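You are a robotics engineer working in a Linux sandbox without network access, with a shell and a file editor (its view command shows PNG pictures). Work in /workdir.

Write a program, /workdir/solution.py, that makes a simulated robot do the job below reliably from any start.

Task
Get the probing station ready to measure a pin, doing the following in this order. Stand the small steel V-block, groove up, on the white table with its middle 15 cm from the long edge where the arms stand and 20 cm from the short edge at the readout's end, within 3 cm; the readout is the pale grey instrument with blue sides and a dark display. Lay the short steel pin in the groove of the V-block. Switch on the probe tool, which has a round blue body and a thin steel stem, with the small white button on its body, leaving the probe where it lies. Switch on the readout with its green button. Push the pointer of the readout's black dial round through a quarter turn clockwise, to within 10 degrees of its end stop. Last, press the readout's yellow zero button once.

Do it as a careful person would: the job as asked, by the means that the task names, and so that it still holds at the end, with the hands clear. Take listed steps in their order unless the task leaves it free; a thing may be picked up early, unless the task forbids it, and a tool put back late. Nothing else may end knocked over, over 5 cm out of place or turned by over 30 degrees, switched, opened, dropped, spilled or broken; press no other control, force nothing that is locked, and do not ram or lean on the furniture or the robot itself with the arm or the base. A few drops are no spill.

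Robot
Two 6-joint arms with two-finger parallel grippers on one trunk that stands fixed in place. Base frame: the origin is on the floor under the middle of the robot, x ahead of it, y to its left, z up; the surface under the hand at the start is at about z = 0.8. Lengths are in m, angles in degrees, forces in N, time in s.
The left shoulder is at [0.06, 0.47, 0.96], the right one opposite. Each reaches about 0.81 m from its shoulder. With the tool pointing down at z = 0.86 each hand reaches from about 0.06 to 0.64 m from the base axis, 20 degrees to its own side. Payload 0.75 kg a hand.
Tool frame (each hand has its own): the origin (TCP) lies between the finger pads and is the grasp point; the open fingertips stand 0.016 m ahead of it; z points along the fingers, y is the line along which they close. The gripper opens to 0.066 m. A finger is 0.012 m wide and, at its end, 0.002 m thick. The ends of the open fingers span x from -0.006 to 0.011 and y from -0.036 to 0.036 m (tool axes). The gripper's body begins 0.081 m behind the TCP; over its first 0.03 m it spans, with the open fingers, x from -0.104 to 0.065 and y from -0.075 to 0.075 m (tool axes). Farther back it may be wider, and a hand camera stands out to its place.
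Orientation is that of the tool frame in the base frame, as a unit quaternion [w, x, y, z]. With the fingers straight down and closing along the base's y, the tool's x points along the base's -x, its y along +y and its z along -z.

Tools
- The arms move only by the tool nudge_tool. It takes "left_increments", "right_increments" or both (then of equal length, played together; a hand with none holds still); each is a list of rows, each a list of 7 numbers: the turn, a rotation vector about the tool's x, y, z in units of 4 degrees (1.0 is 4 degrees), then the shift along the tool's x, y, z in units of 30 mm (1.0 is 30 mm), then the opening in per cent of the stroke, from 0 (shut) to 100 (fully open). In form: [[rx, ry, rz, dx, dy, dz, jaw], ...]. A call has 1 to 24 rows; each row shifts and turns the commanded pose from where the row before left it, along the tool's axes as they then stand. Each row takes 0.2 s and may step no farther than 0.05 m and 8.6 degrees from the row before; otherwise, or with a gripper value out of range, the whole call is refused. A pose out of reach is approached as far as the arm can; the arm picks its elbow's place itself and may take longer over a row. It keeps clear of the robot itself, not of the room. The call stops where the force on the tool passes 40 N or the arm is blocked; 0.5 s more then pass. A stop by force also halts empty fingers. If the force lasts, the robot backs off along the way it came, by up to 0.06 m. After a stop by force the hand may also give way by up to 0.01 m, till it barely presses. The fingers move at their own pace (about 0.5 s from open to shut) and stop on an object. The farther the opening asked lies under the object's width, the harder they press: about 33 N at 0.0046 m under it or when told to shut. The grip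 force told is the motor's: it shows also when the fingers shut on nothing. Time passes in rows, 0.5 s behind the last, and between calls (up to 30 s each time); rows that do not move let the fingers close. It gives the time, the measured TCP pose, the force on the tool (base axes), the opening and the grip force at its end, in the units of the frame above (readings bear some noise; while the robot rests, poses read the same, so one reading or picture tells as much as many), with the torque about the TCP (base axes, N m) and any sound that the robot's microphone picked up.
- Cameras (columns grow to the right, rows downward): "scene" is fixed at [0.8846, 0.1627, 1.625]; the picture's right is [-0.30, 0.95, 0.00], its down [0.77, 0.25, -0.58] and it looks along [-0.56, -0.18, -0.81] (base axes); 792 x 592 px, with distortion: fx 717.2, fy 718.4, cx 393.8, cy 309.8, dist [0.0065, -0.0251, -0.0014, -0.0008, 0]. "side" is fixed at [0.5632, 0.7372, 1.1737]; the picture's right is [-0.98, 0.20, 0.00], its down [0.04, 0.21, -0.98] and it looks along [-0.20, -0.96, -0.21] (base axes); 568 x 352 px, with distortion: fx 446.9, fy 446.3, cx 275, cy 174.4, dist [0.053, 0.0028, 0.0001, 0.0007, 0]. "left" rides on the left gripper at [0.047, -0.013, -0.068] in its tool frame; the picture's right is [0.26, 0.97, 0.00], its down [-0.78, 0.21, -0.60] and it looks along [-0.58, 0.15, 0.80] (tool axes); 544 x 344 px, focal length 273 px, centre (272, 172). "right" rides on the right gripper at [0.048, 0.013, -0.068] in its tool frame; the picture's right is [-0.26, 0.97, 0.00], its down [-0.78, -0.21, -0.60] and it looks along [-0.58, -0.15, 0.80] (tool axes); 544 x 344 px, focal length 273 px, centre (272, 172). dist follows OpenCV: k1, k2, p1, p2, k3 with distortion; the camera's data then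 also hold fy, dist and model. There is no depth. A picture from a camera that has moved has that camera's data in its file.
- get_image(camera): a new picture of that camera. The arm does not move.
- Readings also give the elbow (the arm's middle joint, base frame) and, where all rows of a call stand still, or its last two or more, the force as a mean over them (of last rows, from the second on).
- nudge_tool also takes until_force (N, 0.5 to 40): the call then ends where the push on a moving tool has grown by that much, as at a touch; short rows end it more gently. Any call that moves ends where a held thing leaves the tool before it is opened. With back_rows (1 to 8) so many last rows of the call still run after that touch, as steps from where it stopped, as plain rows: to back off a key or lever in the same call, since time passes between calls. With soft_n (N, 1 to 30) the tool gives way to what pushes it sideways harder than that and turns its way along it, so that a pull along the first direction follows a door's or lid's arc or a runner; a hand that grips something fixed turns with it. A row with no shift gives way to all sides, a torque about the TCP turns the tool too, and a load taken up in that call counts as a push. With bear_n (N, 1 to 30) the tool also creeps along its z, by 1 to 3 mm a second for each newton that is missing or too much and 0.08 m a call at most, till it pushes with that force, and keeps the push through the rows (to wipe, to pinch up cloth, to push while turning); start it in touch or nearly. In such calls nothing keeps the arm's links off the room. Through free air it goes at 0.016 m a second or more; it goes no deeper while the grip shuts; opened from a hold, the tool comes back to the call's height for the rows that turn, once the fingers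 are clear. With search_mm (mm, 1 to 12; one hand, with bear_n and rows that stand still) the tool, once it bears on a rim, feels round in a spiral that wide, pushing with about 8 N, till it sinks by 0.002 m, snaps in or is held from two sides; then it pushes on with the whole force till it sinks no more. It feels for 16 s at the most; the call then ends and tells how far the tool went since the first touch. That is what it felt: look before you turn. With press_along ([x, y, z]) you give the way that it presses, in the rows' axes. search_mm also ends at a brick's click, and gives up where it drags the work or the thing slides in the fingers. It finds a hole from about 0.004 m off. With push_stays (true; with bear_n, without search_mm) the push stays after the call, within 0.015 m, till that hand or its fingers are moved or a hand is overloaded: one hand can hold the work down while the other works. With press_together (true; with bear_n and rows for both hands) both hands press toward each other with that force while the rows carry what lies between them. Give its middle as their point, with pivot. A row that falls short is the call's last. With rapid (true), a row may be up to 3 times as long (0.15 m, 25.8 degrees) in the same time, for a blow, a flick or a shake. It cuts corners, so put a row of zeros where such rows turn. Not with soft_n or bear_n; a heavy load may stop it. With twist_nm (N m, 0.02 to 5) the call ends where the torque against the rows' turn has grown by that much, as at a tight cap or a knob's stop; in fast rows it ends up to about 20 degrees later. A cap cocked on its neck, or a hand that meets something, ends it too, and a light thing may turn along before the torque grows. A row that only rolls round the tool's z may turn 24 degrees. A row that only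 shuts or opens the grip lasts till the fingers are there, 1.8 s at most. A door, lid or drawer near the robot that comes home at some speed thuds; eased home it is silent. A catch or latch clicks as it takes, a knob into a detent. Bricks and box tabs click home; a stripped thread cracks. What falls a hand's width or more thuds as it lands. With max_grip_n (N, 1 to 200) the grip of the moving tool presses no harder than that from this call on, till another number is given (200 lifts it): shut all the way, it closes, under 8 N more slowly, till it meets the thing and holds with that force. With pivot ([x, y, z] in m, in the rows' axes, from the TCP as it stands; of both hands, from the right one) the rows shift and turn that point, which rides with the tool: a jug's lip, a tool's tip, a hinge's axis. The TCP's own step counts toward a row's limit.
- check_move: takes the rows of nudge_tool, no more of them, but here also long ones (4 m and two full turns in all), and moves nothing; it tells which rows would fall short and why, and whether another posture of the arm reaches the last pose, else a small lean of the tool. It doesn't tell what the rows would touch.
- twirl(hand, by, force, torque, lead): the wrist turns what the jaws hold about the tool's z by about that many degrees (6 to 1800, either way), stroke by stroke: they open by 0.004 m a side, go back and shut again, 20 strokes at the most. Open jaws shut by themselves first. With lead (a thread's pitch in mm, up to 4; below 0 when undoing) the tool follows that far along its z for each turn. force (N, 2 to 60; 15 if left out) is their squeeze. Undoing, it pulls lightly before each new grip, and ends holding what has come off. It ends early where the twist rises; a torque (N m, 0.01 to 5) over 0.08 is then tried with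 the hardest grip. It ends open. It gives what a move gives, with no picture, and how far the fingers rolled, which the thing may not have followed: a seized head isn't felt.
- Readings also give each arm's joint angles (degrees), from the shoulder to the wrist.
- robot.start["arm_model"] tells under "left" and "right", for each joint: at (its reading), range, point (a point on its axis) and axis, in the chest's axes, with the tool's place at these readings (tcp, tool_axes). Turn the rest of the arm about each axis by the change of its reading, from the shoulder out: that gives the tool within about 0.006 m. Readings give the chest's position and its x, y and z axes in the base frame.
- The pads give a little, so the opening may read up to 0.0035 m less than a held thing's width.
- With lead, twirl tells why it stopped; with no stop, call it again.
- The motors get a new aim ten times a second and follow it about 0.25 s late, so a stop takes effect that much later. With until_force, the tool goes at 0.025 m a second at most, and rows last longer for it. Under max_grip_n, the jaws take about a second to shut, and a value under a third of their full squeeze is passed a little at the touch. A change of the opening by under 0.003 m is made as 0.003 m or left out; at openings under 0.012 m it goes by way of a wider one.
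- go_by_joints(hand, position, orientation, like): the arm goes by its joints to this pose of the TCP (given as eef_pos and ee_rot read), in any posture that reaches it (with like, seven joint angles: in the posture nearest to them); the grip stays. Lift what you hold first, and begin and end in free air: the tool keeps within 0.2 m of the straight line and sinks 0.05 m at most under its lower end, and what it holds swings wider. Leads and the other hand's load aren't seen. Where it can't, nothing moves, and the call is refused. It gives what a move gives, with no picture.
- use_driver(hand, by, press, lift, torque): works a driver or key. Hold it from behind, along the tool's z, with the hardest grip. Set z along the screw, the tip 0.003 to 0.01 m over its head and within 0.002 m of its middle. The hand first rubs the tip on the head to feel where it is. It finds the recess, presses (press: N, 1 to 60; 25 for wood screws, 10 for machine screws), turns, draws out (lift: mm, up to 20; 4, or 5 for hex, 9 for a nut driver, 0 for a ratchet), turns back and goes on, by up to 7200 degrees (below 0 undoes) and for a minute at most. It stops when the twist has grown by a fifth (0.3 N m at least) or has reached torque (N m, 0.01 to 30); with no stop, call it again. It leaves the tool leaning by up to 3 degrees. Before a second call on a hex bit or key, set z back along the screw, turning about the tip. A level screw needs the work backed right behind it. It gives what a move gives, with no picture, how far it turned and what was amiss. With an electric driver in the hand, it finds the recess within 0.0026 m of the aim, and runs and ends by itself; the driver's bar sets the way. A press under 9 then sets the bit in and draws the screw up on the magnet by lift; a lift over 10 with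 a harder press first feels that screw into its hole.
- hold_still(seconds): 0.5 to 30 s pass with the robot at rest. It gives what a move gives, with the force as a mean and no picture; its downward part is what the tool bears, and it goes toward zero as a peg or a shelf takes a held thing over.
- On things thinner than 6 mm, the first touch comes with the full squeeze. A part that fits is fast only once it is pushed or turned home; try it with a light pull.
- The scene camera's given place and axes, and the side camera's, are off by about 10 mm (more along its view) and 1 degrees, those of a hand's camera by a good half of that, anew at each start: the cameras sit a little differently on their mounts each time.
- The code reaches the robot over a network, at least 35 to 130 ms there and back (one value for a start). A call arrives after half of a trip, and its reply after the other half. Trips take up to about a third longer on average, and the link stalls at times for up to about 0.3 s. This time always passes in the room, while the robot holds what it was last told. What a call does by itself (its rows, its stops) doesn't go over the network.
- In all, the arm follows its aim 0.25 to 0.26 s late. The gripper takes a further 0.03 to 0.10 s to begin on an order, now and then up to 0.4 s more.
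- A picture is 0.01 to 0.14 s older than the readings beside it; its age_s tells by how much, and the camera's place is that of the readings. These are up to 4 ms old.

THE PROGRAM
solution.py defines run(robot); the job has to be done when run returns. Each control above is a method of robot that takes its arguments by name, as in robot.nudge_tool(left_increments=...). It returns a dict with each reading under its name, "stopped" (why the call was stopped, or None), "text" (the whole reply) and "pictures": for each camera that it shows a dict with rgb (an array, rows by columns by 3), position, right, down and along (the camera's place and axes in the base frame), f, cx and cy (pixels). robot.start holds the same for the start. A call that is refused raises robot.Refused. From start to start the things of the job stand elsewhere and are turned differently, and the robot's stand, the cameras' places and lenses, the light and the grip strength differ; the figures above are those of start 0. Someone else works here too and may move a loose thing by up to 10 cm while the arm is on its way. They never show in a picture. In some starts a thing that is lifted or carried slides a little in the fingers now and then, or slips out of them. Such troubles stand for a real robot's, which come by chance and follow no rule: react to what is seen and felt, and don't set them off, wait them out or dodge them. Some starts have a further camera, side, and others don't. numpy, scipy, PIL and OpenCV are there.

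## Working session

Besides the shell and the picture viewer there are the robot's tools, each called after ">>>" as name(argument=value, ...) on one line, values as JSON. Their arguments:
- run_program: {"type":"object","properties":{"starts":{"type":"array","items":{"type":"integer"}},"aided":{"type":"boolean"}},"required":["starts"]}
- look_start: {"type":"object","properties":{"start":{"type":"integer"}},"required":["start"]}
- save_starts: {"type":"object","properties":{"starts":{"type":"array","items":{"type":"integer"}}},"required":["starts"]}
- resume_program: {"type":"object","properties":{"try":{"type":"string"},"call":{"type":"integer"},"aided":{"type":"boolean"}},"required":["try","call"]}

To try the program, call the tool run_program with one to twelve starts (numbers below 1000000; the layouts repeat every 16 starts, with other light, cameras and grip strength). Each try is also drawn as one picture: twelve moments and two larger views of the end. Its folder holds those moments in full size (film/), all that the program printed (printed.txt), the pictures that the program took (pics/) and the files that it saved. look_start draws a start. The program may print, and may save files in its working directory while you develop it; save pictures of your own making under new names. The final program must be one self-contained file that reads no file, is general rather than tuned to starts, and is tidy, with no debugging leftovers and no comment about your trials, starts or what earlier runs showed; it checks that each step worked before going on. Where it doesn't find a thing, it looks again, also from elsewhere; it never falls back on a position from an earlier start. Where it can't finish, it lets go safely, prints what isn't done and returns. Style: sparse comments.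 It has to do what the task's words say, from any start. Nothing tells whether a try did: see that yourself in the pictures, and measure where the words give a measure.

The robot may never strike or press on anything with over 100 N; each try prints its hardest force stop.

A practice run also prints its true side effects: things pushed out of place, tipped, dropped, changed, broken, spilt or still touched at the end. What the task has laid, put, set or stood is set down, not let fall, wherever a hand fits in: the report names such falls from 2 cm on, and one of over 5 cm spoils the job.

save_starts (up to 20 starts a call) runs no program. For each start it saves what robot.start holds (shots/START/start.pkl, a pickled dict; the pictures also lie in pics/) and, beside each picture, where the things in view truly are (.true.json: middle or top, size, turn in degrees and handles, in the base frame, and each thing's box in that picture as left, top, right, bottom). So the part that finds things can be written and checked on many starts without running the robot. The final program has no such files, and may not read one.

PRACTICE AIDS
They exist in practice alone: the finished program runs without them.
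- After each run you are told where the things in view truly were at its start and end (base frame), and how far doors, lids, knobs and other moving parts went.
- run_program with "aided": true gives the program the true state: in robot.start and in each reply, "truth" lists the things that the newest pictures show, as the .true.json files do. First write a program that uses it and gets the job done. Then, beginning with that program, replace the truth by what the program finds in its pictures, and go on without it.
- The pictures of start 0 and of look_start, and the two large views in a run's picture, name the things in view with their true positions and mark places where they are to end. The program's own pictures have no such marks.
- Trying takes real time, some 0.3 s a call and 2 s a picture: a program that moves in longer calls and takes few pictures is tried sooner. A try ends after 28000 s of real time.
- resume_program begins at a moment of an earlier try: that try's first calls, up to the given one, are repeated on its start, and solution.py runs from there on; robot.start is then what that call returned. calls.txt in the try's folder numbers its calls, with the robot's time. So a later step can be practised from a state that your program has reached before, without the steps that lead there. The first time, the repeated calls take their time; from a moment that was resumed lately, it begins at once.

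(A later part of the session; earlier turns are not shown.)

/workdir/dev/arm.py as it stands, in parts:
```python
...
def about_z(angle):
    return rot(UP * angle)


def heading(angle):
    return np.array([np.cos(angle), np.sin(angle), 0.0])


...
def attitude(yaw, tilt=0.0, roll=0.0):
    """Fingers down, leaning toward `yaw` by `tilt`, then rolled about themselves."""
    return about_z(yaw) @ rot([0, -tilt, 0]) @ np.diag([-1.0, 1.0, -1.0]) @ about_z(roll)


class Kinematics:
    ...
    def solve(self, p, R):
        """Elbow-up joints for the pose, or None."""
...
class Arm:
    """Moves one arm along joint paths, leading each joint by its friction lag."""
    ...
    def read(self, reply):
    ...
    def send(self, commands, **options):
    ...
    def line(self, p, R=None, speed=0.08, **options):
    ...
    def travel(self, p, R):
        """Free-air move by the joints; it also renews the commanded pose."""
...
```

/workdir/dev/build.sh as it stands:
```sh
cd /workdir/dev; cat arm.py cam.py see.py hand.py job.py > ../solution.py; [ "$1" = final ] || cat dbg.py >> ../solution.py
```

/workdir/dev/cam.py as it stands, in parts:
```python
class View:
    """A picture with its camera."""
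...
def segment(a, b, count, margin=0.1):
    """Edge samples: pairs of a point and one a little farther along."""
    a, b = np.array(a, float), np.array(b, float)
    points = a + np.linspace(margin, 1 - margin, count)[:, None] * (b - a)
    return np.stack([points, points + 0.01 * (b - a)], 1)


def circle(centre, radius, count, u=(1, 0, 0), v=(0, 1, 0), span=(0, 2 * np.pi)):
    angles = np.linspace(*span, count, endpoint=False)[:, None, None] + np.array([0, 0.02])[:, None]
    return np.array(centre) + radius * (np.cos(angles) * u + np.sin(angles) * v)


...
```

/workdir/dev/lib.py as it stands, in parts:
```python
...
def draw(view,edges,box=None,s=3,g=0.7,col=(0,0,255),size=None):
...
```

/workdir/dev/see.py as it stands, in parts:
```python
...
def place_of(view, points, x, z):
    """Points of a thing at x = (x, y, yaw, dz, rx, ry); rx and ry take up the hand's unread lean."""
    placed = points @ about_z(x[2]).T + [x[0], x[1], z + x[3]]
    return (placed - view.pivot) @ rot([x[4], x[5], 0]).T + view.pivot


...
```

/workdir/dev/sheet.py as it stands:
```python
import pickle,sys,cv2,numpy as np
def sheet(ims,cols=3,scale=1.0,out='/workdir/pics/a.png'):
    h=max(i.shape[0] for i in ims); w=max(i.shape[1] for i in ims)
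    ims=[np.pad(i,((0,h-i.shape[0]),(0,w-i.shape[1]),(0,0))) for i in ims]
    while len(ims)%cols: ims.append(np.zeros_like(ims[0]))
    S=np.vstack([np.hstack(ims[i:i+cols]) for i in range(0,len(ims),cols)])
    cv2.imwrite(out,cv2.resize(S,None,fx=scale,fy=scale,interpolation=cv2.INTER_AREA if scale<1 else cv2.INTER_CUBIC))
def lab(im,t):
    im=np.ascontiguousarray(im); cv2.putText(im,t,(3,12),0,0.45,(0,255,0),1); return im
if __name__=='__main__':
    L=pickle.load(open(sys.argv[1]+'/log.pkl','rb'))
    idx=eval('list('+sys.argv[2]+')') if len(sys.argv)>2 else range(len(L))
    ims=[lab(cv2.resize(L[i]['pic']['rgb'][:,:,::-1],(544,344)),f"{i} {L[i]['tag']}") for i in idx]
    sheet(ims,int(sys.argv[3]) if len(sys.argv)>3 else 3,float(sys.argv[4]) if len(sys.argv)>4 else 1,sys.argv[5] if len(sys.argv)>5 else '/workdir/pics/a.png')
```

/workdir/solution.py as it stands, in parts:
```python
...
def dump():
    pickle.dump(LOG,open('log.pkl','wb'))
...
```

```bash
    j.panel=j.spot_panel(j.overview(pic)); c,yaw,_=j.spot_corner(j.overview(pic))
    d=np.array(T['readout mode dial']['centre']); ct=d+about_z(round(yaw/(np.pi/4))*np.pi/4)@[0.23-0.652,0.28-0.078,0]; ct[2]=0.8
    j.shift=ct-c; j.panel[:2]+=j.shift[:2]; j.goal=ct+about_z(yaw)@[0.15,-0.2,0]
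    j.block=j.spot(j.overview(pic),block_outline); j.pin=j.spot(j.overview(pic),pin_outline); j.map_clutter(j.overview(pic))
    t0=time.time(); m=j.plan_block(); D=np.degrees
    out=f"{s} shift {(j.shift[:2]*1000).round()} blk {((j.block[:2]-T['vee block']['centre'][:2])*1000).round()} pin {j.pin is not None and ((j.pin[:2]-T['steel dowel pin']['centre'][:2])*1000).round()} | "
    while True:
        out+=f"{m.hand.side} t{D(m.tilt):.0f} turn{D(m.turn):.0f} h{D(m.heading):.0f} c{j.cost:.1f} {'' if m.target is j.goal else m.target[:2].round(2)}| "
        j.block=np.r_[m.target[:2],m.heading-m.turn,0,0,0]
        if m.target is j.goal: break
        m=j.plan_block()
    m=j.plan_pin(); out+=f"PIN {m.hand.side} t{D(m.tilt):.0f} h{D(m.heading):.0f} c{j.cost:.1f} "
    h,R=j.face_panel(); out+=f"| panel {h.side} h{D(np.arctan2(R[1,2],R[0,2])-j.panel[2]):.0f} t{D(np.arccos(-R[2,2])):.0f} y{D(np.arcsin(R[2,1])):.0f} {D(h.kin.solve(j.on_panel(np.zeros(3))-R@HEEL,R)).round()} {time.time()-t0:.1f}s"
    print(out,flush=True)
E
export OMP_NUM_THREADS=1 OPENBLAS_NUM_THREADS=1; (python3 dev/t_plan.py 'range(8)' > /tmp/o1 2>&1 &  python3 dev/t_plan.py 'range(8,16)' > /tmp/o2 2>&1; wait); cat /tmp/o1 /tmp/o2
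```

```text
0 shift [-8. 21.] blk [ 5. 12.] pin [ 4. 10.] | right t32 turn0 h60 c5.1 | PIN left t8 h240 c3.9 | panel left h-15 t58 y0 [  39.   43.   68.  -58.   24. -111.] 0.1s
1 shift [-20.  -1.] blk [ 4. 12.] pin [ 7. 14.] | right t20 turn180 h60 c7.1 | PIN right t12 h60 c6.1 | panel left h-25 t58 y0 [  41.   50.   56.  -40.   23. -133.] 0.1s
2 shift [11. 15.] blk [-1. -1.] pin [-2. -0.] | left t36 turn270 h350 c6.2 | PIN left t12 h260 c4.1 | panel left h-15 t58 y0 [  39.   45.   64.  -54.   24. -116.] 0.1s
3 shift [18. -1.] blk [-1. -2.] pin [-4. -0.] | right t32 turn0 h70 c5.1 | PIN left t12 h250 c4.0 | panel left h-20 t58 y0 [  38.   46.   63.  -46.   20. -127.] 0.1s
4 shift [ 9. 21.] blk [-3. -9.] pin [-2. -4.] | right t32 turn0 h60 c3.0 | PIN right t28 h60 c2.0 | panel left h-15 t58 y0 [  39.   45.   65.  -55.   25. -114.] 0.1s
5 shift [22.  8.] blk [11.  5.] pin [11.  1.] | left t40 turn180 h260 c15.8 | PIN right t36 h80 c10.4 | panel left h-35 t58 y0 [ 29.  43.  68. -64.  36. -98.] 0.6s
6 shift [28. -1.] blk [ 8. -2.] pin [ 7. -6.] | right t32 turn0 h70 c6.8 | PIN left t16 h250 c5.7 | panel left h-25 t58 y0 [  36.   46.   63.  -39.   17. -136.] 0.1s
7 shift [-2.  1.] blk [3. 7.] pin [3. 6.] | right t48 turn0 h50 c35.8 | PIN right t40 h50 c22.0 | panel left h-30 t58 y0 [ 32.  43.  68. -65.  43. -93.] 0.5s
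8 shift [3. 5.] blk [-1. -1.] pin [-2.  1.] | left t24 turn180 h310 c4.9 | PIN left t44 h310 c4.3 | panel left h-20 t58 y0 [  39.   46.   63.  -51.   22. -120.] 0.1s
9 shift [12.  6.] blk [8. 6.] pin [5. 4.] | right t32 turn0 h60 c6.2 | PIN left t8 h240 c5.1 | panel left h-20 t58 y0 [  37.   45.   65.  -49.   20. -124.] 0.1s
10 shift [ 11. -12.] blk [7. 1.] pin [5. 2.] | left t40 turn270 h0 c4.2 | PIN left t8 h-90 c1.9 | panel left h-20 t58 y8 [  31.   49.   57.  -32.   20. -133.] 0.1s
11 shift [-3. -0.] blk [-1.  5.] pin [-1.  7.] | left t36 turn180 h300 c5.1 | PIN left t8 h300 c3.8 | panel left h-15 t58 y0 [  39.   44.   66.  -56.   23. -114.] 0.1s
12 shift [-23.  36.] blk [-9. 15.] pin [-6.  7.] | right t48 turn0 h60 c5.4 | PIN left t8 h240 c1.2 | panel left h-15 t58 y0 [  32.   45.   64.  -49.   21. -122.] 0.1s
13 shift [36. -2.] blk [  8. -19.] pin [  1. -14.] | right t44 turn270 h60 c3.2 | PIN left t12 h-30 c0.5 | panel left h-10 t58 y0 [  35.   45.   66.  -57.   26. -111.] 0.1s
14 shift [ 23. -14.] blk [-3. -7.] pin [-7. -2.] | right t32 turn0 h70 c6.1 | PIN left t8 h250 c5.1 | panel left h-20 t58 y0 [  38.   46.   62.  -44.   20. -129.] 0.1s
15 shift [  4. -12.] blk [10. -3.] pin [ 7. -2.] | left t24 turn180 h310 c6.9 | PIN left t8 h310 c6.2 | panel left h-25 t58 y0 [  36.   47.   61.  -37.   18. -138.] 0.1s
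```

```bash
cd /workdir; sh dev/build.sh; wc -l solution.py; python3 -c "import solution"
```

```text
1200 solution.py
```

>>> run_program(starts=[0], aided=true)

```text
start 0: the program ran to its end; ended at 282 s after 172 calls; force stops 0; side effects: none; picture: runs/008_start0/film.png
truly, at the start (base frame, m): vee block middle [0.428, -0.11, 0.816], turned 175.0 degrees; table readout end top [0.38, -0.08, 0.8], turned -90.0 degrees; steel dowel pin middle [0.32, -0.05, 0.804], turned -90.0 degrees; probe power button middle [0.526, 0.19, 0.865], slid to -0.0 (shut 0.0, open 0.002); readout power button middle [0.647, 0.191, 0.918], slid to -0.0 (shut 0.0, open 0.002); readout mode dial middle [0.652, 0.078, 0.924], turned to 0.0 degrees (shut 0.0, open 90.0); readout zero button middle [0.647, 0.143, 0.918], slid to -0.0 (shut 0.0, open 0.002); probe roller middle [0.365, 0.19, 0.832], turned to -0.0 degrees (shut 0.0, open 360.0); eraser middle [0.3, -0.17, 0.806], turned -90.0 degrees; probe tool middle [0.452, 0.19, 0.832], turned -90.0 degrees; masking tape middle [0.35, -0.35, 0.812], turned -90.0 degrees
truly, at the end (base frame, m): vee block middle [0.387, 0.085, 0.816], turned 147.0 degrees; table readout end top [0.38, -0.08, 0.8], turned -90.0 degrees; steel dowel pin middle [0.32, -0.05, 0.804], turned -90.0 degrees; probe power button middle [0.526, 0.19, 0.865], slid to -0.0 (shut 0.0, open 0.002); readout power button middle [0.647, 0.191, 0.918], slid to -0.0 (shut 0.0, open 0.002); readout mode dial middle [0.652, 0.078, 0.924], turned to 45.9 degrees (shut 0.0, open 90.0); readout zero button middle [0.647, 0.143, 0.918], slid to -0.0 (shut 0.0, open 0.002); marker pen middle [0.35, -0.5, 0.809], turned -90.0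 degrees; masking tape middle [0.35, -0.35, 0.812], turned -90.0 degrees; probe roller middle [0.365, 0.19, 0.832], turned to 0.0 degrees (shut 0.0, open 360.0)
truly, parts that move: probe power button slides from 0 (shut) to 2 (open) mm: -0 at the start, -0 to 2 on the way, -0 at the end; readout power button slides from 0 (shut) to 2 (open) mm: -0 at the start, -0 to 1.7 on the way, -0 at the end; readout mode dial turns from 0 (shut) to 90 (open) degrees: 0 at the start, 0 to 46 on the way, 45.9 at the end; readout zero button slides from 0 (shut) to 2 (open) mm: -0 at the start, -0 to -0 on the way, -0 at the end; probe roller turns from 0 (shut) to 360 (open) degrees: -0 at the start, -0 to -0 on the way, 0 at the end; bench supply switch turns from 0 (shut) to 90 (open) degrees: 90 at the start, 90 to 90 on the way, 90 at the end
Stopped: the dial did not get to its end stop. Not done: turn the dial, press the zero button.
stops 0 looks 18 plans 3 ['DONE switch_readout t=133.6']
```

```bash
cd /workdir; cut -c1-150 runs/008_start0/trace.txt | head -125; cat > dev/looks.py <<'E'
exec(open('/workdir/dev/lib.py').read())
import glob
def load(run):
    d=glob.glob(f'/workdir/runs/{int(run):03d}_*')[0]
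    return pickle.load(open(d+'/log.pkl','rb'))
def view_of(e):
    v=View.__new__(View); v.__dict__.update(e['view']); v.rgb=e['rgb'].astype(np.float32); v.clear=e['clear'].astype(np.float32); return v
def tru(e):
    t=e['truth'] or []
    if isinstance(t,dict): t=t['things']
    return {x['name']:x for x in t}
def overlay(e):
    v=view_of(e); E=[]
    for name,a,r in e.get('calls',[]):
        if r is None: continue
        if name in('measure_block','measure_pin','measure_panel'):
            o,z={'measure_block':(block_outline,TABLE),'measure_pin':(pin_outline,TABLE),'measure_panel':(panel_outline,PANEL)}[name]
            E.append(place_of(v,o((v.p-[r[0],r[1],z])@about_z(r[2])),r,z))
        if name=='find_probe': E.append(circle(r[1],0.006,16))
        if name=='find_corner': E+= [segment(r[0],r[0]+0.08*heading(r[1]),10,0),segment(r[0],r[0]+0.08*heading(r[1]-np.pi/2),10,0)]
    return draw(v,np.concatenate(E) if E else np.zeros((1,2,3)),(0,0,544,344),1,g=0.8)
if __name__=='__main__':
    ims=[]
    for run in sys.argv[1].split(','):
        L=load(run); idx=eval('list('+sys.argv[2]+')')
        ims+=[lab(overlay(L[i]),f'{run}:{i}') for i in idx if i<len(L)]
    sheet(ims,int(sys.argv[3]),float(sys.argv[4]))
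E
python3 dev/looks.py 8 'range(16)' 4 0.85
```

```text
    find_panel #-1 [0.9169 0.656  0.068  0.    ]
    find_corner #-1 (array([0.2385, 0.2587, 0.8   ]), np.float64(0.026179938779914945), True)
      travel r [ 0.28 -0.47  1.14] err [-3.7  0.4  7. ] q [ -0. -26.  98.   0. 106.  -0.] F [11.  1. 12.] op 0.066
      travel l [0.238 0.259 1.   ] err [ 0.1 -0.5  7.2] q [ 50. -16. 117.   0.  77.   7.] F [ 10. -10.   4.] op 0.066
      grip 0.066 -> 0.066
      line l [0.238 0.259 0.89 ] err [ 1.2 -1.7  5.7] q [ 50.  -6. 130.   0.  55.   6.] F [ 2. -2.  7.] op 0.066
  look #0 left t=6.6 mount [5.5 1.8 1.7] 0.99
    find_corner #0 (array([0.2267, 0.2808, 0.8   ]), np.float64(0.026179938779914945), True)
    find_probe #0 (np.float32(0.8739115), array([0.521, 0.2  , 0.867]))
SURVEY goal [0.3819 0.0848 0.8   ] shift [-0.0118  0.0221  0.    ] block [429.2 -97.2  90.    0.    0.    0. ] pin [320.  -39.6   0.    0.    0.    0.
PLAN right tilt 32 turn 0 heading 60 to [0.382 0.085] cost 4.8
      line l [0.24  0.257 0.936] err [-1.3 -0.4  4.1] q [ 50. -11. 126.   0.  63.   6.] F [ 2. -0. -9.] op 0.066
      line l [0.238 0.257 1.   ] err [-0.3  0.3  0.6] q [ 50. -15. 118.   0.  76.   6.] F [  0.  -3. -10.] op 0.066
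      travel l [0.28 0.47 1.14] err [-0.9 -0.4  1.2] q [  0. -25.  99.   0. 106.  -0.] F [ 2. -2. -9.] op 0.066
      travel r [ 0.429 -0.144  1.   ] err [-0.3 -1.4  1.2] q [ 31.  15.  87.  30.  63. -70.] F [-14.  -9.  -3.] op 0.066
      grip 0.066 -> 0.066
      line r [ 0.429 -0.144  0.921] err [1.  0.6 0.4] q [ 31.  20.  96.  35.  52. -78.] F [4. 1. 7.] op 0.066
  look #1 right t=21.2 mount [11.2 -0.9 -2.4] 0.46
    measure_block #1 [ 426.2 -117.8   88.1   -2.7   -1.9   -1.4] share 0.84
      grip 0.066 -> 0.066
      line r [ 0.426 -0.128  0.872] err [-0.5  0.6 -0.6] q [ 33.  25.  98.  39.  44. -81.] F [3. 0. 6.] op 0.066
  look #2 right t=23.8 mount [6.8 0.6 5.9] 0.75
    measure_block #2 [ 424.5 -110.4   88.4   -5.3   -2.    -0.6] share 0.80
      line r [ 0.424 -0.11   0.855] err [-1.7  0.2  0.3] q [ 35.  28.  96.  39.  42. -80.] F [-12. -11.   3.] op 0.066
      line r [ 0.424 -0.11   0.82 ] err [0.  0.  0.9] q [ 35.  33.  97.  44.  39. -85.] F [3. 1. 6.] op 0.066
      line r [ 0.424 -0.11   0.82 ] err [ 0.  -0.3  0.4] q [ 35.  33.  97.  43.  38. -85.] F [3. 1. 5.] op 0.066
      grip 0 -> 0.0398
      line r [ 0.424 -0.11   0.84 ] err [-2.8 -2.3 -6.7] q [ 35.  31.  97.  40.  41. -82.] F [ -2.  -1. -16.] op 0.0398
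      line r [ 0.424 -0.11   0.84 ] err [ 1.4  0.1 -1. ] q [ 35.  30.  97.  41.  40. -82.] F [  8.   5. -12.] op 0.0398
      line r [0.382 0.085 0.84 ] err [-2.4 -4.1 -5.1] q [60. 46. 67.  1. 35. -1.] F [-13. -23.   0.] op 0.0398
      line r [0.382 0.085 0.84 ] err [ 1.1 -0.5 -1.5] q [60. 47. 65.  0. 36.  0.] F [-13. -25.  -3.] op 0.0398
      line r [0.382 0.085 0.822] err [-1.2 -0.   0.7] q [60. 48. 66. -0. 35.  0.] F [-4. -7.  4.] op 0.0398
      line r [0.382 0.085 0.819] err [-0.1  0.9  3.2] q [60. 48. 66. -0. 34. -0.] F [-3. -4.  4.] op 0.0398
      line r [0.382 0.085 0.816] err [0.5 1.6 6.3] q [60. 48. 66.  0. 33. -0.] F [1. 3. 8.] op 0.0398
      grip 0.066 -> 0.0657
      line r [0.383 0.088 0.873] err [0.2 1.4 8. ] q [60. 44. 64. -0. 40. -0.] F [ -2.  -2. -10.] op 0.0657
  look #3 right t=48.0 mount [6.8 0.6 5.9] 0.75
    measure_block #3 [385.   86.8  60.2  -4.3  -1.2  -1.5] share 0.87
PLAN left tilt 8 turn 0 heading 240 to [0.385 0.087] cost 3.6
DONE stand_block t=48.0
PLAN left tilt 8 turn 0 heading 240 to [0.385 0.087] cost 3.6
      line r [0.383 0.089 0.921] err [0.5 0.8 3.9] q [60. 41. 59. -0. 46. -0.] F [-1. -2. -9.] op 0.0657
      line r [0.37  0.066 1.   ] err [0.9 2.4 5. ] q [60. 32. 60.  0. 54. -1.] F [ 7. 12. -3.] op 0.0657
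      travel r [ 0.28 -0.47  1.14] err [-3.8 -0.5  6.5] q [  0. -26.  98.  -0. 106.   0.] F [11.  1.  9.] op 0.0657
      travel l [0.288 0.016 1.   ] err [ 0.6 -1.1 -8.3] q [66. 30. 61. -7. 87. 66.] F [-9. 21. -6.] op 0.066
      grip 0.066 -> 0.066
      line l [ 0.31  -0.034  0.926] err [ -2.1   1.2 -10.6] q [66. 44. 50. -7. 84. 67.] F [-12.  26.  -3.] op 0.066
  look #4 left t=58.7 mount [5.5 1.8 1.7] 0.99
    measure_pin #4 [315.2 -50.4  -2.    0.    0.    0. ] [0.63 0.08]
      grip 0.066 -> 0.066
      line l [ 0.318 -0.05   0.847] err [ 4.3 -6.3  1.6] q [66. 54. 44. -7. 78. 66.] F [-8. 17.  2.] op 0.066
  look #5 left t=61.0 mount [5.5 1.8 1.7] 0.99
    measure_pin #5 [316.4 -51.6   0.    0.    0.    0. ] [0.52 0.02]
      grip 0.028 -> 0.0281
      line l [ 0.322 -0.052  0.835] err [-2.3  4.4 -5.1] q [66. 53. 50. -7. 74. 67.] F [ 14. -32.  -2.] op 0.0281
      line l [ 0.322 -0.052  0.835] err [ 2.7 -6.1 10.1] q [66. 53. 47. -7. 75. 67.] F [-12.  30.  -0.] op 0.0281
      line l [ 0.322 -0.052  0.835] err [ 1.6 -2.8  1.9] q [66. 54. 47. -8. 76. 68.] F [ 3. -6.  5.] op 0.0281
      line l [ 0.322 -0.052  0.835] err [-0.1  1.  -3.1] q [66. 54. 47. -8. 76. 67.] F [ 15. -30.  -2.] op 0.0281
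      line l [ 0.322 -0.052  0.835] err [-0.4  1.4 -2.9] q [66. 54. 48. -8. 76. 67.] F [ 12. -25.  -5.] op 0.0281
      line l [ 0.322 -0.052  0.835] err [-0.3  0.8 -0.4] q [66. 54. 47. -8. 76. 67.] F [-1.  3. -9.] op 0.0281
      line l [ 0.322 -0.052  0.823] err [ 0.4 -1.3  4.4] q [66. 54. 47. -8. 75. 68.] F [ 1. -0.  5.] op 0.0281
      grip 0 -> 0.0
      grip 0.028 -> 0.0281
      line l [ 0.322 -0.054  0.877] err [-0.6  0.8 -0.6] q [66. 51. 44. -7. 81. 67.] F [-2.  3. -9.] op 0.0281
      grip 0.066 -> 0.066
  look #6 left t=80.2 mount [5.5 1.8 1.7] 0.99
    measure_block #6 None share 0.00
DONE lay_pin t=80.2
      line l [ 0.32  -0.048  0.921] err [-0.7  1.6  1. ] q [66. 48. 42. -7. 86. 66.] F [ -0.   1. -10.] op 0.066
      line l [0.292 0.014 1.   ] err [-2.   3.  -3.6] q [66. 28. 62. -7. 86. 66.] F [ 11. -24.   4.] op 0.066
      travel l [0.504 0.21  1.   ] err [ -4.7   3.3 -23.4] q [30. 23. 75.  0. 71. -0.] F [ 20. -13.   3.] op 0.066
      grip 0.066 -> 0.066
      line l [0.504 0.21  0.982] err [ -6.    1.6 -16.8] q [31. 23. 77.  0. 68.  0.] F [15. -8.  4.] op 0.066
  look #7 left t=88.9 mount [5.5 1.8 1.7] 0.99
    find_probe #7 (np.float32(0.8221911), array([0.522, 0.191, 0.867]))
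      grip 0.066 -> 0.066
      line l [0.521 0.192 0.919] err [ 2.4  1.2 -0.9] q [31. 29. 78. -0. 58.  1.] F [3. 0. 6.] op 0.066
  look #8 left t=90.6 mount [5.5 1.8 1.7] 0.99
    find_probe #8 (np.float32(0.8729886), array([0.522, 0.192, 0.867]))
      grip 0 -> 0.0
      line l [0.526 0.189 0.897] err [-1.3 -1.  -1.7] q [31. 31. 78. -0. 56.  1.] F [-13.   8.   0.] op 0.0
      line l [0.526 0.189 0.897] err [ 0.6 -1.6 -1. ] q [31. 31. 78. -0. 55.  1.] F [14. -9. -1.] op 0.0
      line l [0.526 0.189 0.897] err [ 0.5 -1.3 -1.3] q [31. 31. 78. -0. 55.  1.] F [ 17. -11.  -1.] op 0.0
      line l [0.526 0.189 0.897] err [ 1.1  0.  -1.1] q [31. 31. 78. -0. 55.  1.] F [ 15. -10.   0.] op 0.0
      line l [0.526 0.189 0.897] err [-0.7  0.2 -3.2] q [31. 31. 78. -0. 55.  1.] F [ 22. -12.  -1.] op 0.0
      line l [0.526 0.189 0.897] err [ 2.4 -1.8  5.7] q [31. 31. 77. -0. 56.  1.] F [-0.  1. -9.] op 0.0
      line l [0.526 0.189 0.884] err [-0.6 -0.9  3.1] q [31. 31. 79. -0. 53.  1.] F [ 2. -0.  7.] op 0.0
      line l [0.526 0.189 0.881] err [ 5.8 -2.7  8.3] q [31. 32. 78. -0. 53.  1.] F [-17.  11.  -1.] op 0.0
      line l [0.526 0.189 0.878] err [ 3.6 -1.3  4.9] q [31. 32. 79. -0. 52.  1.] F [14. -8. 13.] op 0.0 CLICK
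      line l [0.526 0.189 0.91 ] err [ 1.4 -0.1  2.8] q [31. 30. 77. -0. 57.  1.] F [-2.  1. -9.] op 0.0
  look #9 left t=107.7 mount [5.5 1.8 1.7] 0.99
DONE switch_probe t=107.7
      line l [0.528 0.189 0.953] err [-0.3 -0.3  2.4] q [31. 27. 73. -0. 63.  1.] F [ -1.   1. -10.] op 0.0
      line l [0.528 0.189 1.   ] err [-1.6  0.6 -0.3] q [31. 26. 66. -0. 70.  1.] F [  0.   1. -10.] op 0.0
      travel l [0.549 0.176 1.   ] err [ -3.1   9.  -28.8] q [  37.   18.   98.  -50.   25. -118.] F [ 16. -11.  -2.] op 0.0
      grip 0.066 -> 0.066
      line l [0.549 0.176 0.994] err [  1.2   4.6 -14.7] q [  37.   18.   97.  -52.   24. -116.] F [ 0. -1. -4.] op 0.066
  look #10 left t=116.7 mount [5.5 1.8 1.7] 0.99
    find_panel #10 [0.9343 0.6562 0.0801 0.0524]
    measure_panel #10 [654.7  80.   -0.1  -1.   -0.2   0.4] share 0.68
      grip 0.066 -> 0.066
      line l [0.588 0.21  0.952] err [ 0.   3.7 -8.7] q [  30.   23.   97.  -58.   15. -114.] F [-13.   8.   4.] op 0.066
  look #11 left t=118.4 mount [5.5 1.8 1.7] 0.99
    measure_panel #11 [654.9  80.5  -0.1   0.7  -1.    2.2] share 0.70
      grip 0 -> 0.0
      line l [0.638 0.197 0.942] err [-0.8  5.3 -4.5] q [  29.   32.   83.  -43.   18. -130.] F [-11.   6.   4.] op 0.0
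      line l [0.638 0.197 0.942] err [-2.9 -0.2 -8.2] q [  29.   32.   84.  -43.   15. -130.] F [15. -9. -3.] op 0.0
      line l [0.638 0.197 0.942] err [ 1.3  1.  -0.2] q [  29.   32.   83.  -42.   17. -131.] F [-4.  3. -6.] op 0.0
      line l [0.638 0.197 0.942] err [-1.8 -1.5 -4.1] q [  29.   32.   84.  -45.   16. -128.] F [12. -9. -4.] op 0.0
      line l [0.638 0.197 0.942] err [2.2 1.3 1.9] q [  28.   32.   82.  -41.   17. -132.] F [-4.  4. -6.] op 0.0
      line l [0.638 0.197 0.942] err [-0.2 -0.1 -0.7] q [  29.   32.   83.  -43.   16. -130.] F [ 15. -10.  -3.] op 0.0
      line l [0.638 0.197 0.929] err [ 0.4 -1.3  2. ] q [  29.   33.   84.  -48.   15. -125.] F [ 2. -1.  6.] op 0.0
      line l [0.638 0.197 0.926] err [1.  0.  3.2] q [  29.   33.   84.  -50.   15. -123.] F [-2.  2.  5.] op 0.0 CLICK
      line l [0.638 0.197 0.955] err [-1.3 -0.7 -4.9] q [  29.   31.   82.  -39.   18. -134.] F [ 0. -0. -8.] op 0.0
DONE switch_readout t=133.6
      grip 0.066 -> 0.0656
      line l [0.593 0.108 0.964] err [-1.5  2.4  1.8] q [  40.   32.   77.  -48.   28. -120.] F [-14.  15.   0.] op 0.0656
  look #12 left t=137.3 mount [5.5 1.8 1.7] 0.99
    measure_panel #12 [654.1  79.6   0.7  -1.6   0.5  -0.6] share 0.79
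    dial_angle #12 -1 0.350
      grip 0 -> 0.0
      line l [0.632 0.061 0.955] err [-3.5 -1.5  0.3] q [  42.   46.   54.  -39.   35. -130.] F [-21.  21.  -2.] op 0.0
      line l [0.632 0.061 0.955] err [-3.2 -2.6  0.6] q [  42.   46.   53.  -39.   35. -130.] F [-22.  19.  -1.] op 0.0
      line l [0.632 0.061 0.955] err [-1.  -1.  -0.8] q [  41.   47.   52.  -37.   36. -133.] F [-21.  19.  -1.] op 0.0
      line l [0.632 0.061 0.933] err [-0.4  2.5 -4.9] q [  41.   48.   56.  -42.   33. -127.] F [ 3. -4.  6.] op 0.0
```

View /workdir/pics/a.png

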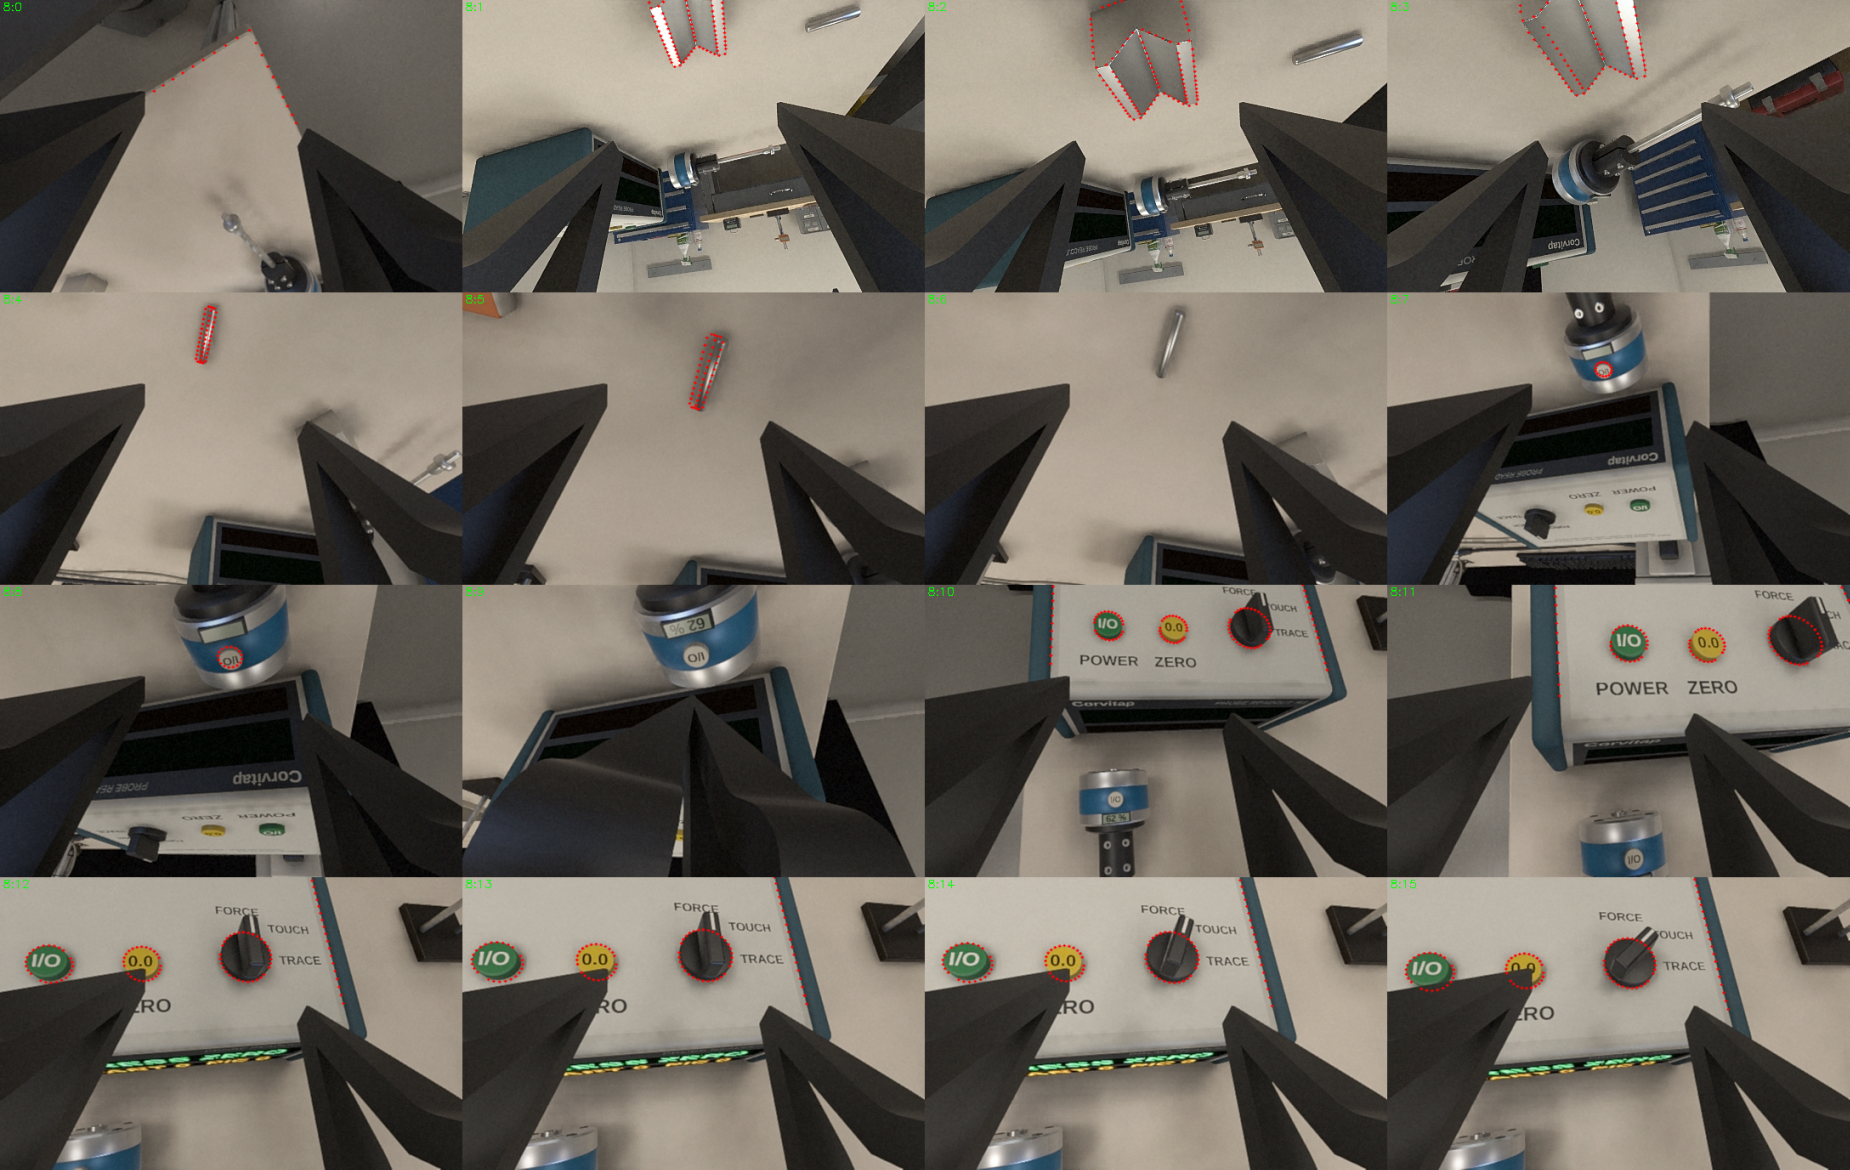

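```bash
cd /workdir; cat dev/arm.py > solution.py; cat >> solution.py <<'E'

import pickle
def run(robot):
    D=np.radians; rng=np.random.default_rng(1); OUT=[]
    arms=[Arm(robot,'left'),Arm(robot,'right')]
    for a in arms: a.travel(a.kin.shoulder+[0.22,0,0.18],attitude(0))
    try:
        for a in arms:
            s=-1 if a.side=='left' else 1
            for out,z,tilt,roll,off in ((0.28,0.98,0,0,0),(0.42,0.93,10,0,20),(0.55,0.91,12,0,-30),(0.64,0.91,35,0,0),(0.5,1.05,50,170,0),(0.68,1.0,55,180,20*-s)):
                az=s*D(58 if z<0.99 else 35)
                p=a.kin.shoulder+out*heading(az); p[2]=z; R=attitude(az+D(off),D(tilt),D(roll))
                was=a.q.copy(); a.travel(p+[0,0,0.02],R); q0=a.command.copy()
                OUT.append((a.side,'travel',a.command.copy(),was,a.q.copy(),a.force,a.reply[a.side+'_moment'],a.reply['stopped']))
                q0=a.kin.solve(p+[0,0,0.02],R)-D([0,1.2,0.3,0,0,0])
                def go(c,tag,n):
                    was=a.q.copy(); c0=a.command.copy()
                    ok=a.send([c0+(c-c0)*k/n for k in range(1,n+1)]+[c])
                    OUT.append((a.side,tag,c.copy(),was,a.q.copy(),a.force,a.reply[a.side+'_moment'],a.reply['stopped']))
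                    if not ok: a.travel(p+[0,0,0.02],R)
                A=D([1.2,2.2,1.5,1.5,1.5,1.5])
                for k in range(8):
                    sg=np.array([(-1)**k,(-1)**k,(-1)**(k//2+k),(-1)**(k//2),(-1)**(k//4+k),(-1)**k])
                    go(q0+sg*A*rng.uniform(0.9,1.2,6),'big',[2,5][k%4>1])
                if tilt in (12,55):
                    go(q0-A,'big',3)
                    for k in range(1,15): go(q0-A+2*A*k/14,'step',1)
                    for k in range(1,15): go(q0+A-2*A*k/14,'step',1)
            a.travel(a.kin.shoulder+[0.22,0,0.18],attitude(0))
    finally:
        pickle.dump((OUT,{a.side:a.kin.__dict__ for a in arms}),open('id.pkl','wb'))
E
```

```text
(no output)
```

>>> run_program(starts=[0,1], aided=true)

```text
start 0: the program ran to its end; ended at 292 s after 228 calls; force stops 0; side effects: none; picture: runs/009_start0/film.png
truly, at the start (base frame, m): vee block middle [0.428, -0.11, 0.816], turned 175.0 degrees; table readout end top [0.38, -0.08, 0.8], turned -90.0 degrees; steel dowel pin middle [0.32, -0.05, 0.804], turned -90.0 degrees; probe power button middle [0.526, 0.19, 0.865], slid to -0.0 (shut 0.0, open 0.002); readout power button middle [0.647, 0.191, 0.918], slid to -0.0 (shut 0.0, open 0.002); readout mode dial middle [0.652, 0.078, 0.924], turned to 0.0 degrees (shut 0.0, open 90.0); readout zero button middle [0.647, 0.143, 0.918], slid to -0.0 (shut 0.0, open 0.002); probe roller middle [0.365, 0.19, 0.832], turned to -0.0 degrees (shut 0.0, open 360.0); eraser middle [0.3, -0.17, 0.806], turned -90.0 degrees; probe tool middle [0.452, 0.19, 0.832], turned -90.0 degrees; masking tape middle [0.35, -0.35, 0.812], turned -90.0 degrees
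truly, at the end (base frame, m): vee block middle [0.428, -0.11, 0.816], turned 175.0 degrees; table readout end top [0.38, -0.08, 0.8], turned -90.0 degrees; steel dowel pin middle [0.32, -0.05, 0.804], turned -90.0 degrees; probe power button middle [0.526, 0.19, 0.865], slid to -0.0 (shut 0.0, open 0.002); readout power button middle [0.647, 0.191, 0.918], slid to -0.0 (shut 0.0, open 0.002); readout mode dial middle [0.652, 0.078, 0.924], turned to 0.0 degrees (shut 0.0, open 90.0); readout zero button middle [0.647, 0.143, 0.918], slid to -0.0 (shut 0.0, open 0.002); marker pen middle [0.35, -0.5, 0.809], turned -90.0 degrees; masking tape middle [0.35, -0.35, 0.812], turned -90.0 degrees; probe roller middle [0.365, 0.19, 0.832], turned to -0.0 degrees (shut 0.0, open 360.0); reference ball middle [0.53, -0.3, 0.844], turned -90.0 degrees
truly, parts that move: probe power button slides from 0 (shut) to 2 (open) mm: -0 at the start, -0 to -0 on the way, -0 at the end; readout power button slides from 0 (shut) to 2 (open) mm: -0 at the start, -0 to -0 on the way, -0 at the end; readout mode dial turns from 0 (shut) to 90 (open) degrees: 0 at the start, 0 to 0 on the way, 0 at the end; readout zero button slides from 0 (shut) to 2 (open) mm: -0 at the start, -0 to -0 on the way, -0 at the end; probe roller turns from 0 (shut) to 360 (open) degrees: -0 at the start, -0 to -0 on the way, -0 at the end; bench supply switch turns from 0 (shut) to 90 (open) degrees: 90 at the start, 90 to 90 on the way, 90 at the end

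start 1: the program ran to its end; ended at 289 s after 228 calls; force stops 0; side effects: none; picture: runs/009_start1/film.png
truly, at the start (base frame, m): vee block middle [0.422, -0.137, 0.816], turned 45.0 degrees; table readout end top [0.38, -0.13, 0.8], turned -90.0 degrees; steel dowel pin middle [0.32, -0.1, 0.804], turned -90.0 degrees; probe power button middle [0.527, 0.14, 0.865], slid to -0.0 (shut 0.0, open 0.002); readout power button middle [0.647, 0.141, 0.918], slid to -0.0 (shut 0.0, open 0.002); readout mode dial middle [0.652, 0.028, 0.924], turned to 0.0 degrees (shut 0.0, open 90.0); readout zero button middle [0.647, 0.093, 0.918], slid to -0.0 (shut 0.0, open 0.002); probe roller middle [0.365, 0.14, 0.832], turned to -0.0 degrees (shut 0.0, open 360.0); eraser middle [0.3, -0.22, 0.806], turned -90.0 degrees; probe tool middle [0.452, 0.14, 0.832], turned -90.0 degrees
truly, at the end (base frame, m): vee block middle [0.422, -0.137, 0.816], turned 45.0 degrees; table readout end top [0.38, -0.13, 0.8], turned -90.0 degrees; steel dowel pin middle [0.32, -0.1, 0.804], turned -90.0 degrees; probe power button middle [0.527, 0.14, 0.865], slid to -0.0 (shut 0.0, open 0.002); readout power button middle [0.647, 0.141, 0.918], slid to -0.0 (shut 0.0, open 0.002); readout mode dial middle [0.652, 0.028, 0.924], turned to 0.0 degrees (shut 0.0, open 90.0); readout zero button middle [0.647, 0.093, 0.918], slid to -0.0 (shut 0.0, open 0.002); masking tape middle [0.35, -0.4, 0.812], turned -90.0 degrees; marker pen middle [0.35, -0.55, 0.809], turned -90.0 degrees; eraser middle [0.3, -0.22, 0.806], turned -90.0 degrees; reference ball middle [0.53, -0.35, 0.844], turned -90.0 degrees
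truly, parts that move: probe power button slides from 0 (shut) to 2 (open) mm: -0 at the start, -0 to -0 on the way, -0 at the end; readout power button slides from 0 (shut) to 2 (open) mm: -0 at the start, -0 to -0 on the way, -0 at the end; readout mode dial turns from 0 (shut) to 90 (open) degrees: 0 at the start, 0 to 0 on the way, 0 at the end; readout zero button slides from 0 (shut) to 2 (open) mm: -0 at the start, -0 to -0 on the way, -0 at the end; probe roller turns from 0 (shut) to 360 (open) degrees: -0 at the start, -0 to -0 on the way, -0 at the end; bench supply switch turns from 0 (shut) to 90 (open) degrees: 90 at the start, 90 to 90 on the way, 90 at the end
```

```bash
cd /workdir; cat > /tmp/id.py <<'E'
exec(open('/workdir/dev/lib.py').read())
W,H=310,250
rows=[]
for r in ('009_start0','009_start1'):
    O,K=pickle.load(open(f'runs/{r}/id.pkl','rb'))
    for side in ('left','right'):
        k=Kinematics.__new__(Kinematics); k.__dict__.update(K[side])
        S=[o for o in O if o[0]==side]
        ims=[]
        for j in range(6):
            im=np.full((H,W,3),255,np.uint8)
            sc=[1,3.5,1.5,1,1.5,1][j]
            for g in np.arange(-4,4.1,0.5): cv2.line(im,(0,int(H*0.6-g/sc*H*0.55)),(W,int(H*0.6-g/sc*H*0.55)),(150,150,150) if g==0 else (225,225,225))
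            for i,(_,tag,c,was,q,F,M,st) in enumerate(S):
                d=np.degrees(q-was)[j]; lag=np.degrees(q-c)[j]
                col=(0,0,255) if d>0.15 else (255,0,0) if d<-0.15 else (0,160,0)
                cv2.circle(im,(int(5+i*(W-10)/len(S)),int(H*0.6-lag/sc*H*0.55)),{'travel':4,'big':2,'step':1}[tag],col,1 if tag=='travel' else -1)
            cv2.putText(im,f'{r[4:]} {side} J{j}',(3,12),0,0.45,(0,0,0)); cv2.rectangle(im,(0,0),(W-1,H-1),0); ims.append(im)
        rows+=ims
sheet(rows,6)
E
python3 /tmp/id.py
```

```text
(no output)
```

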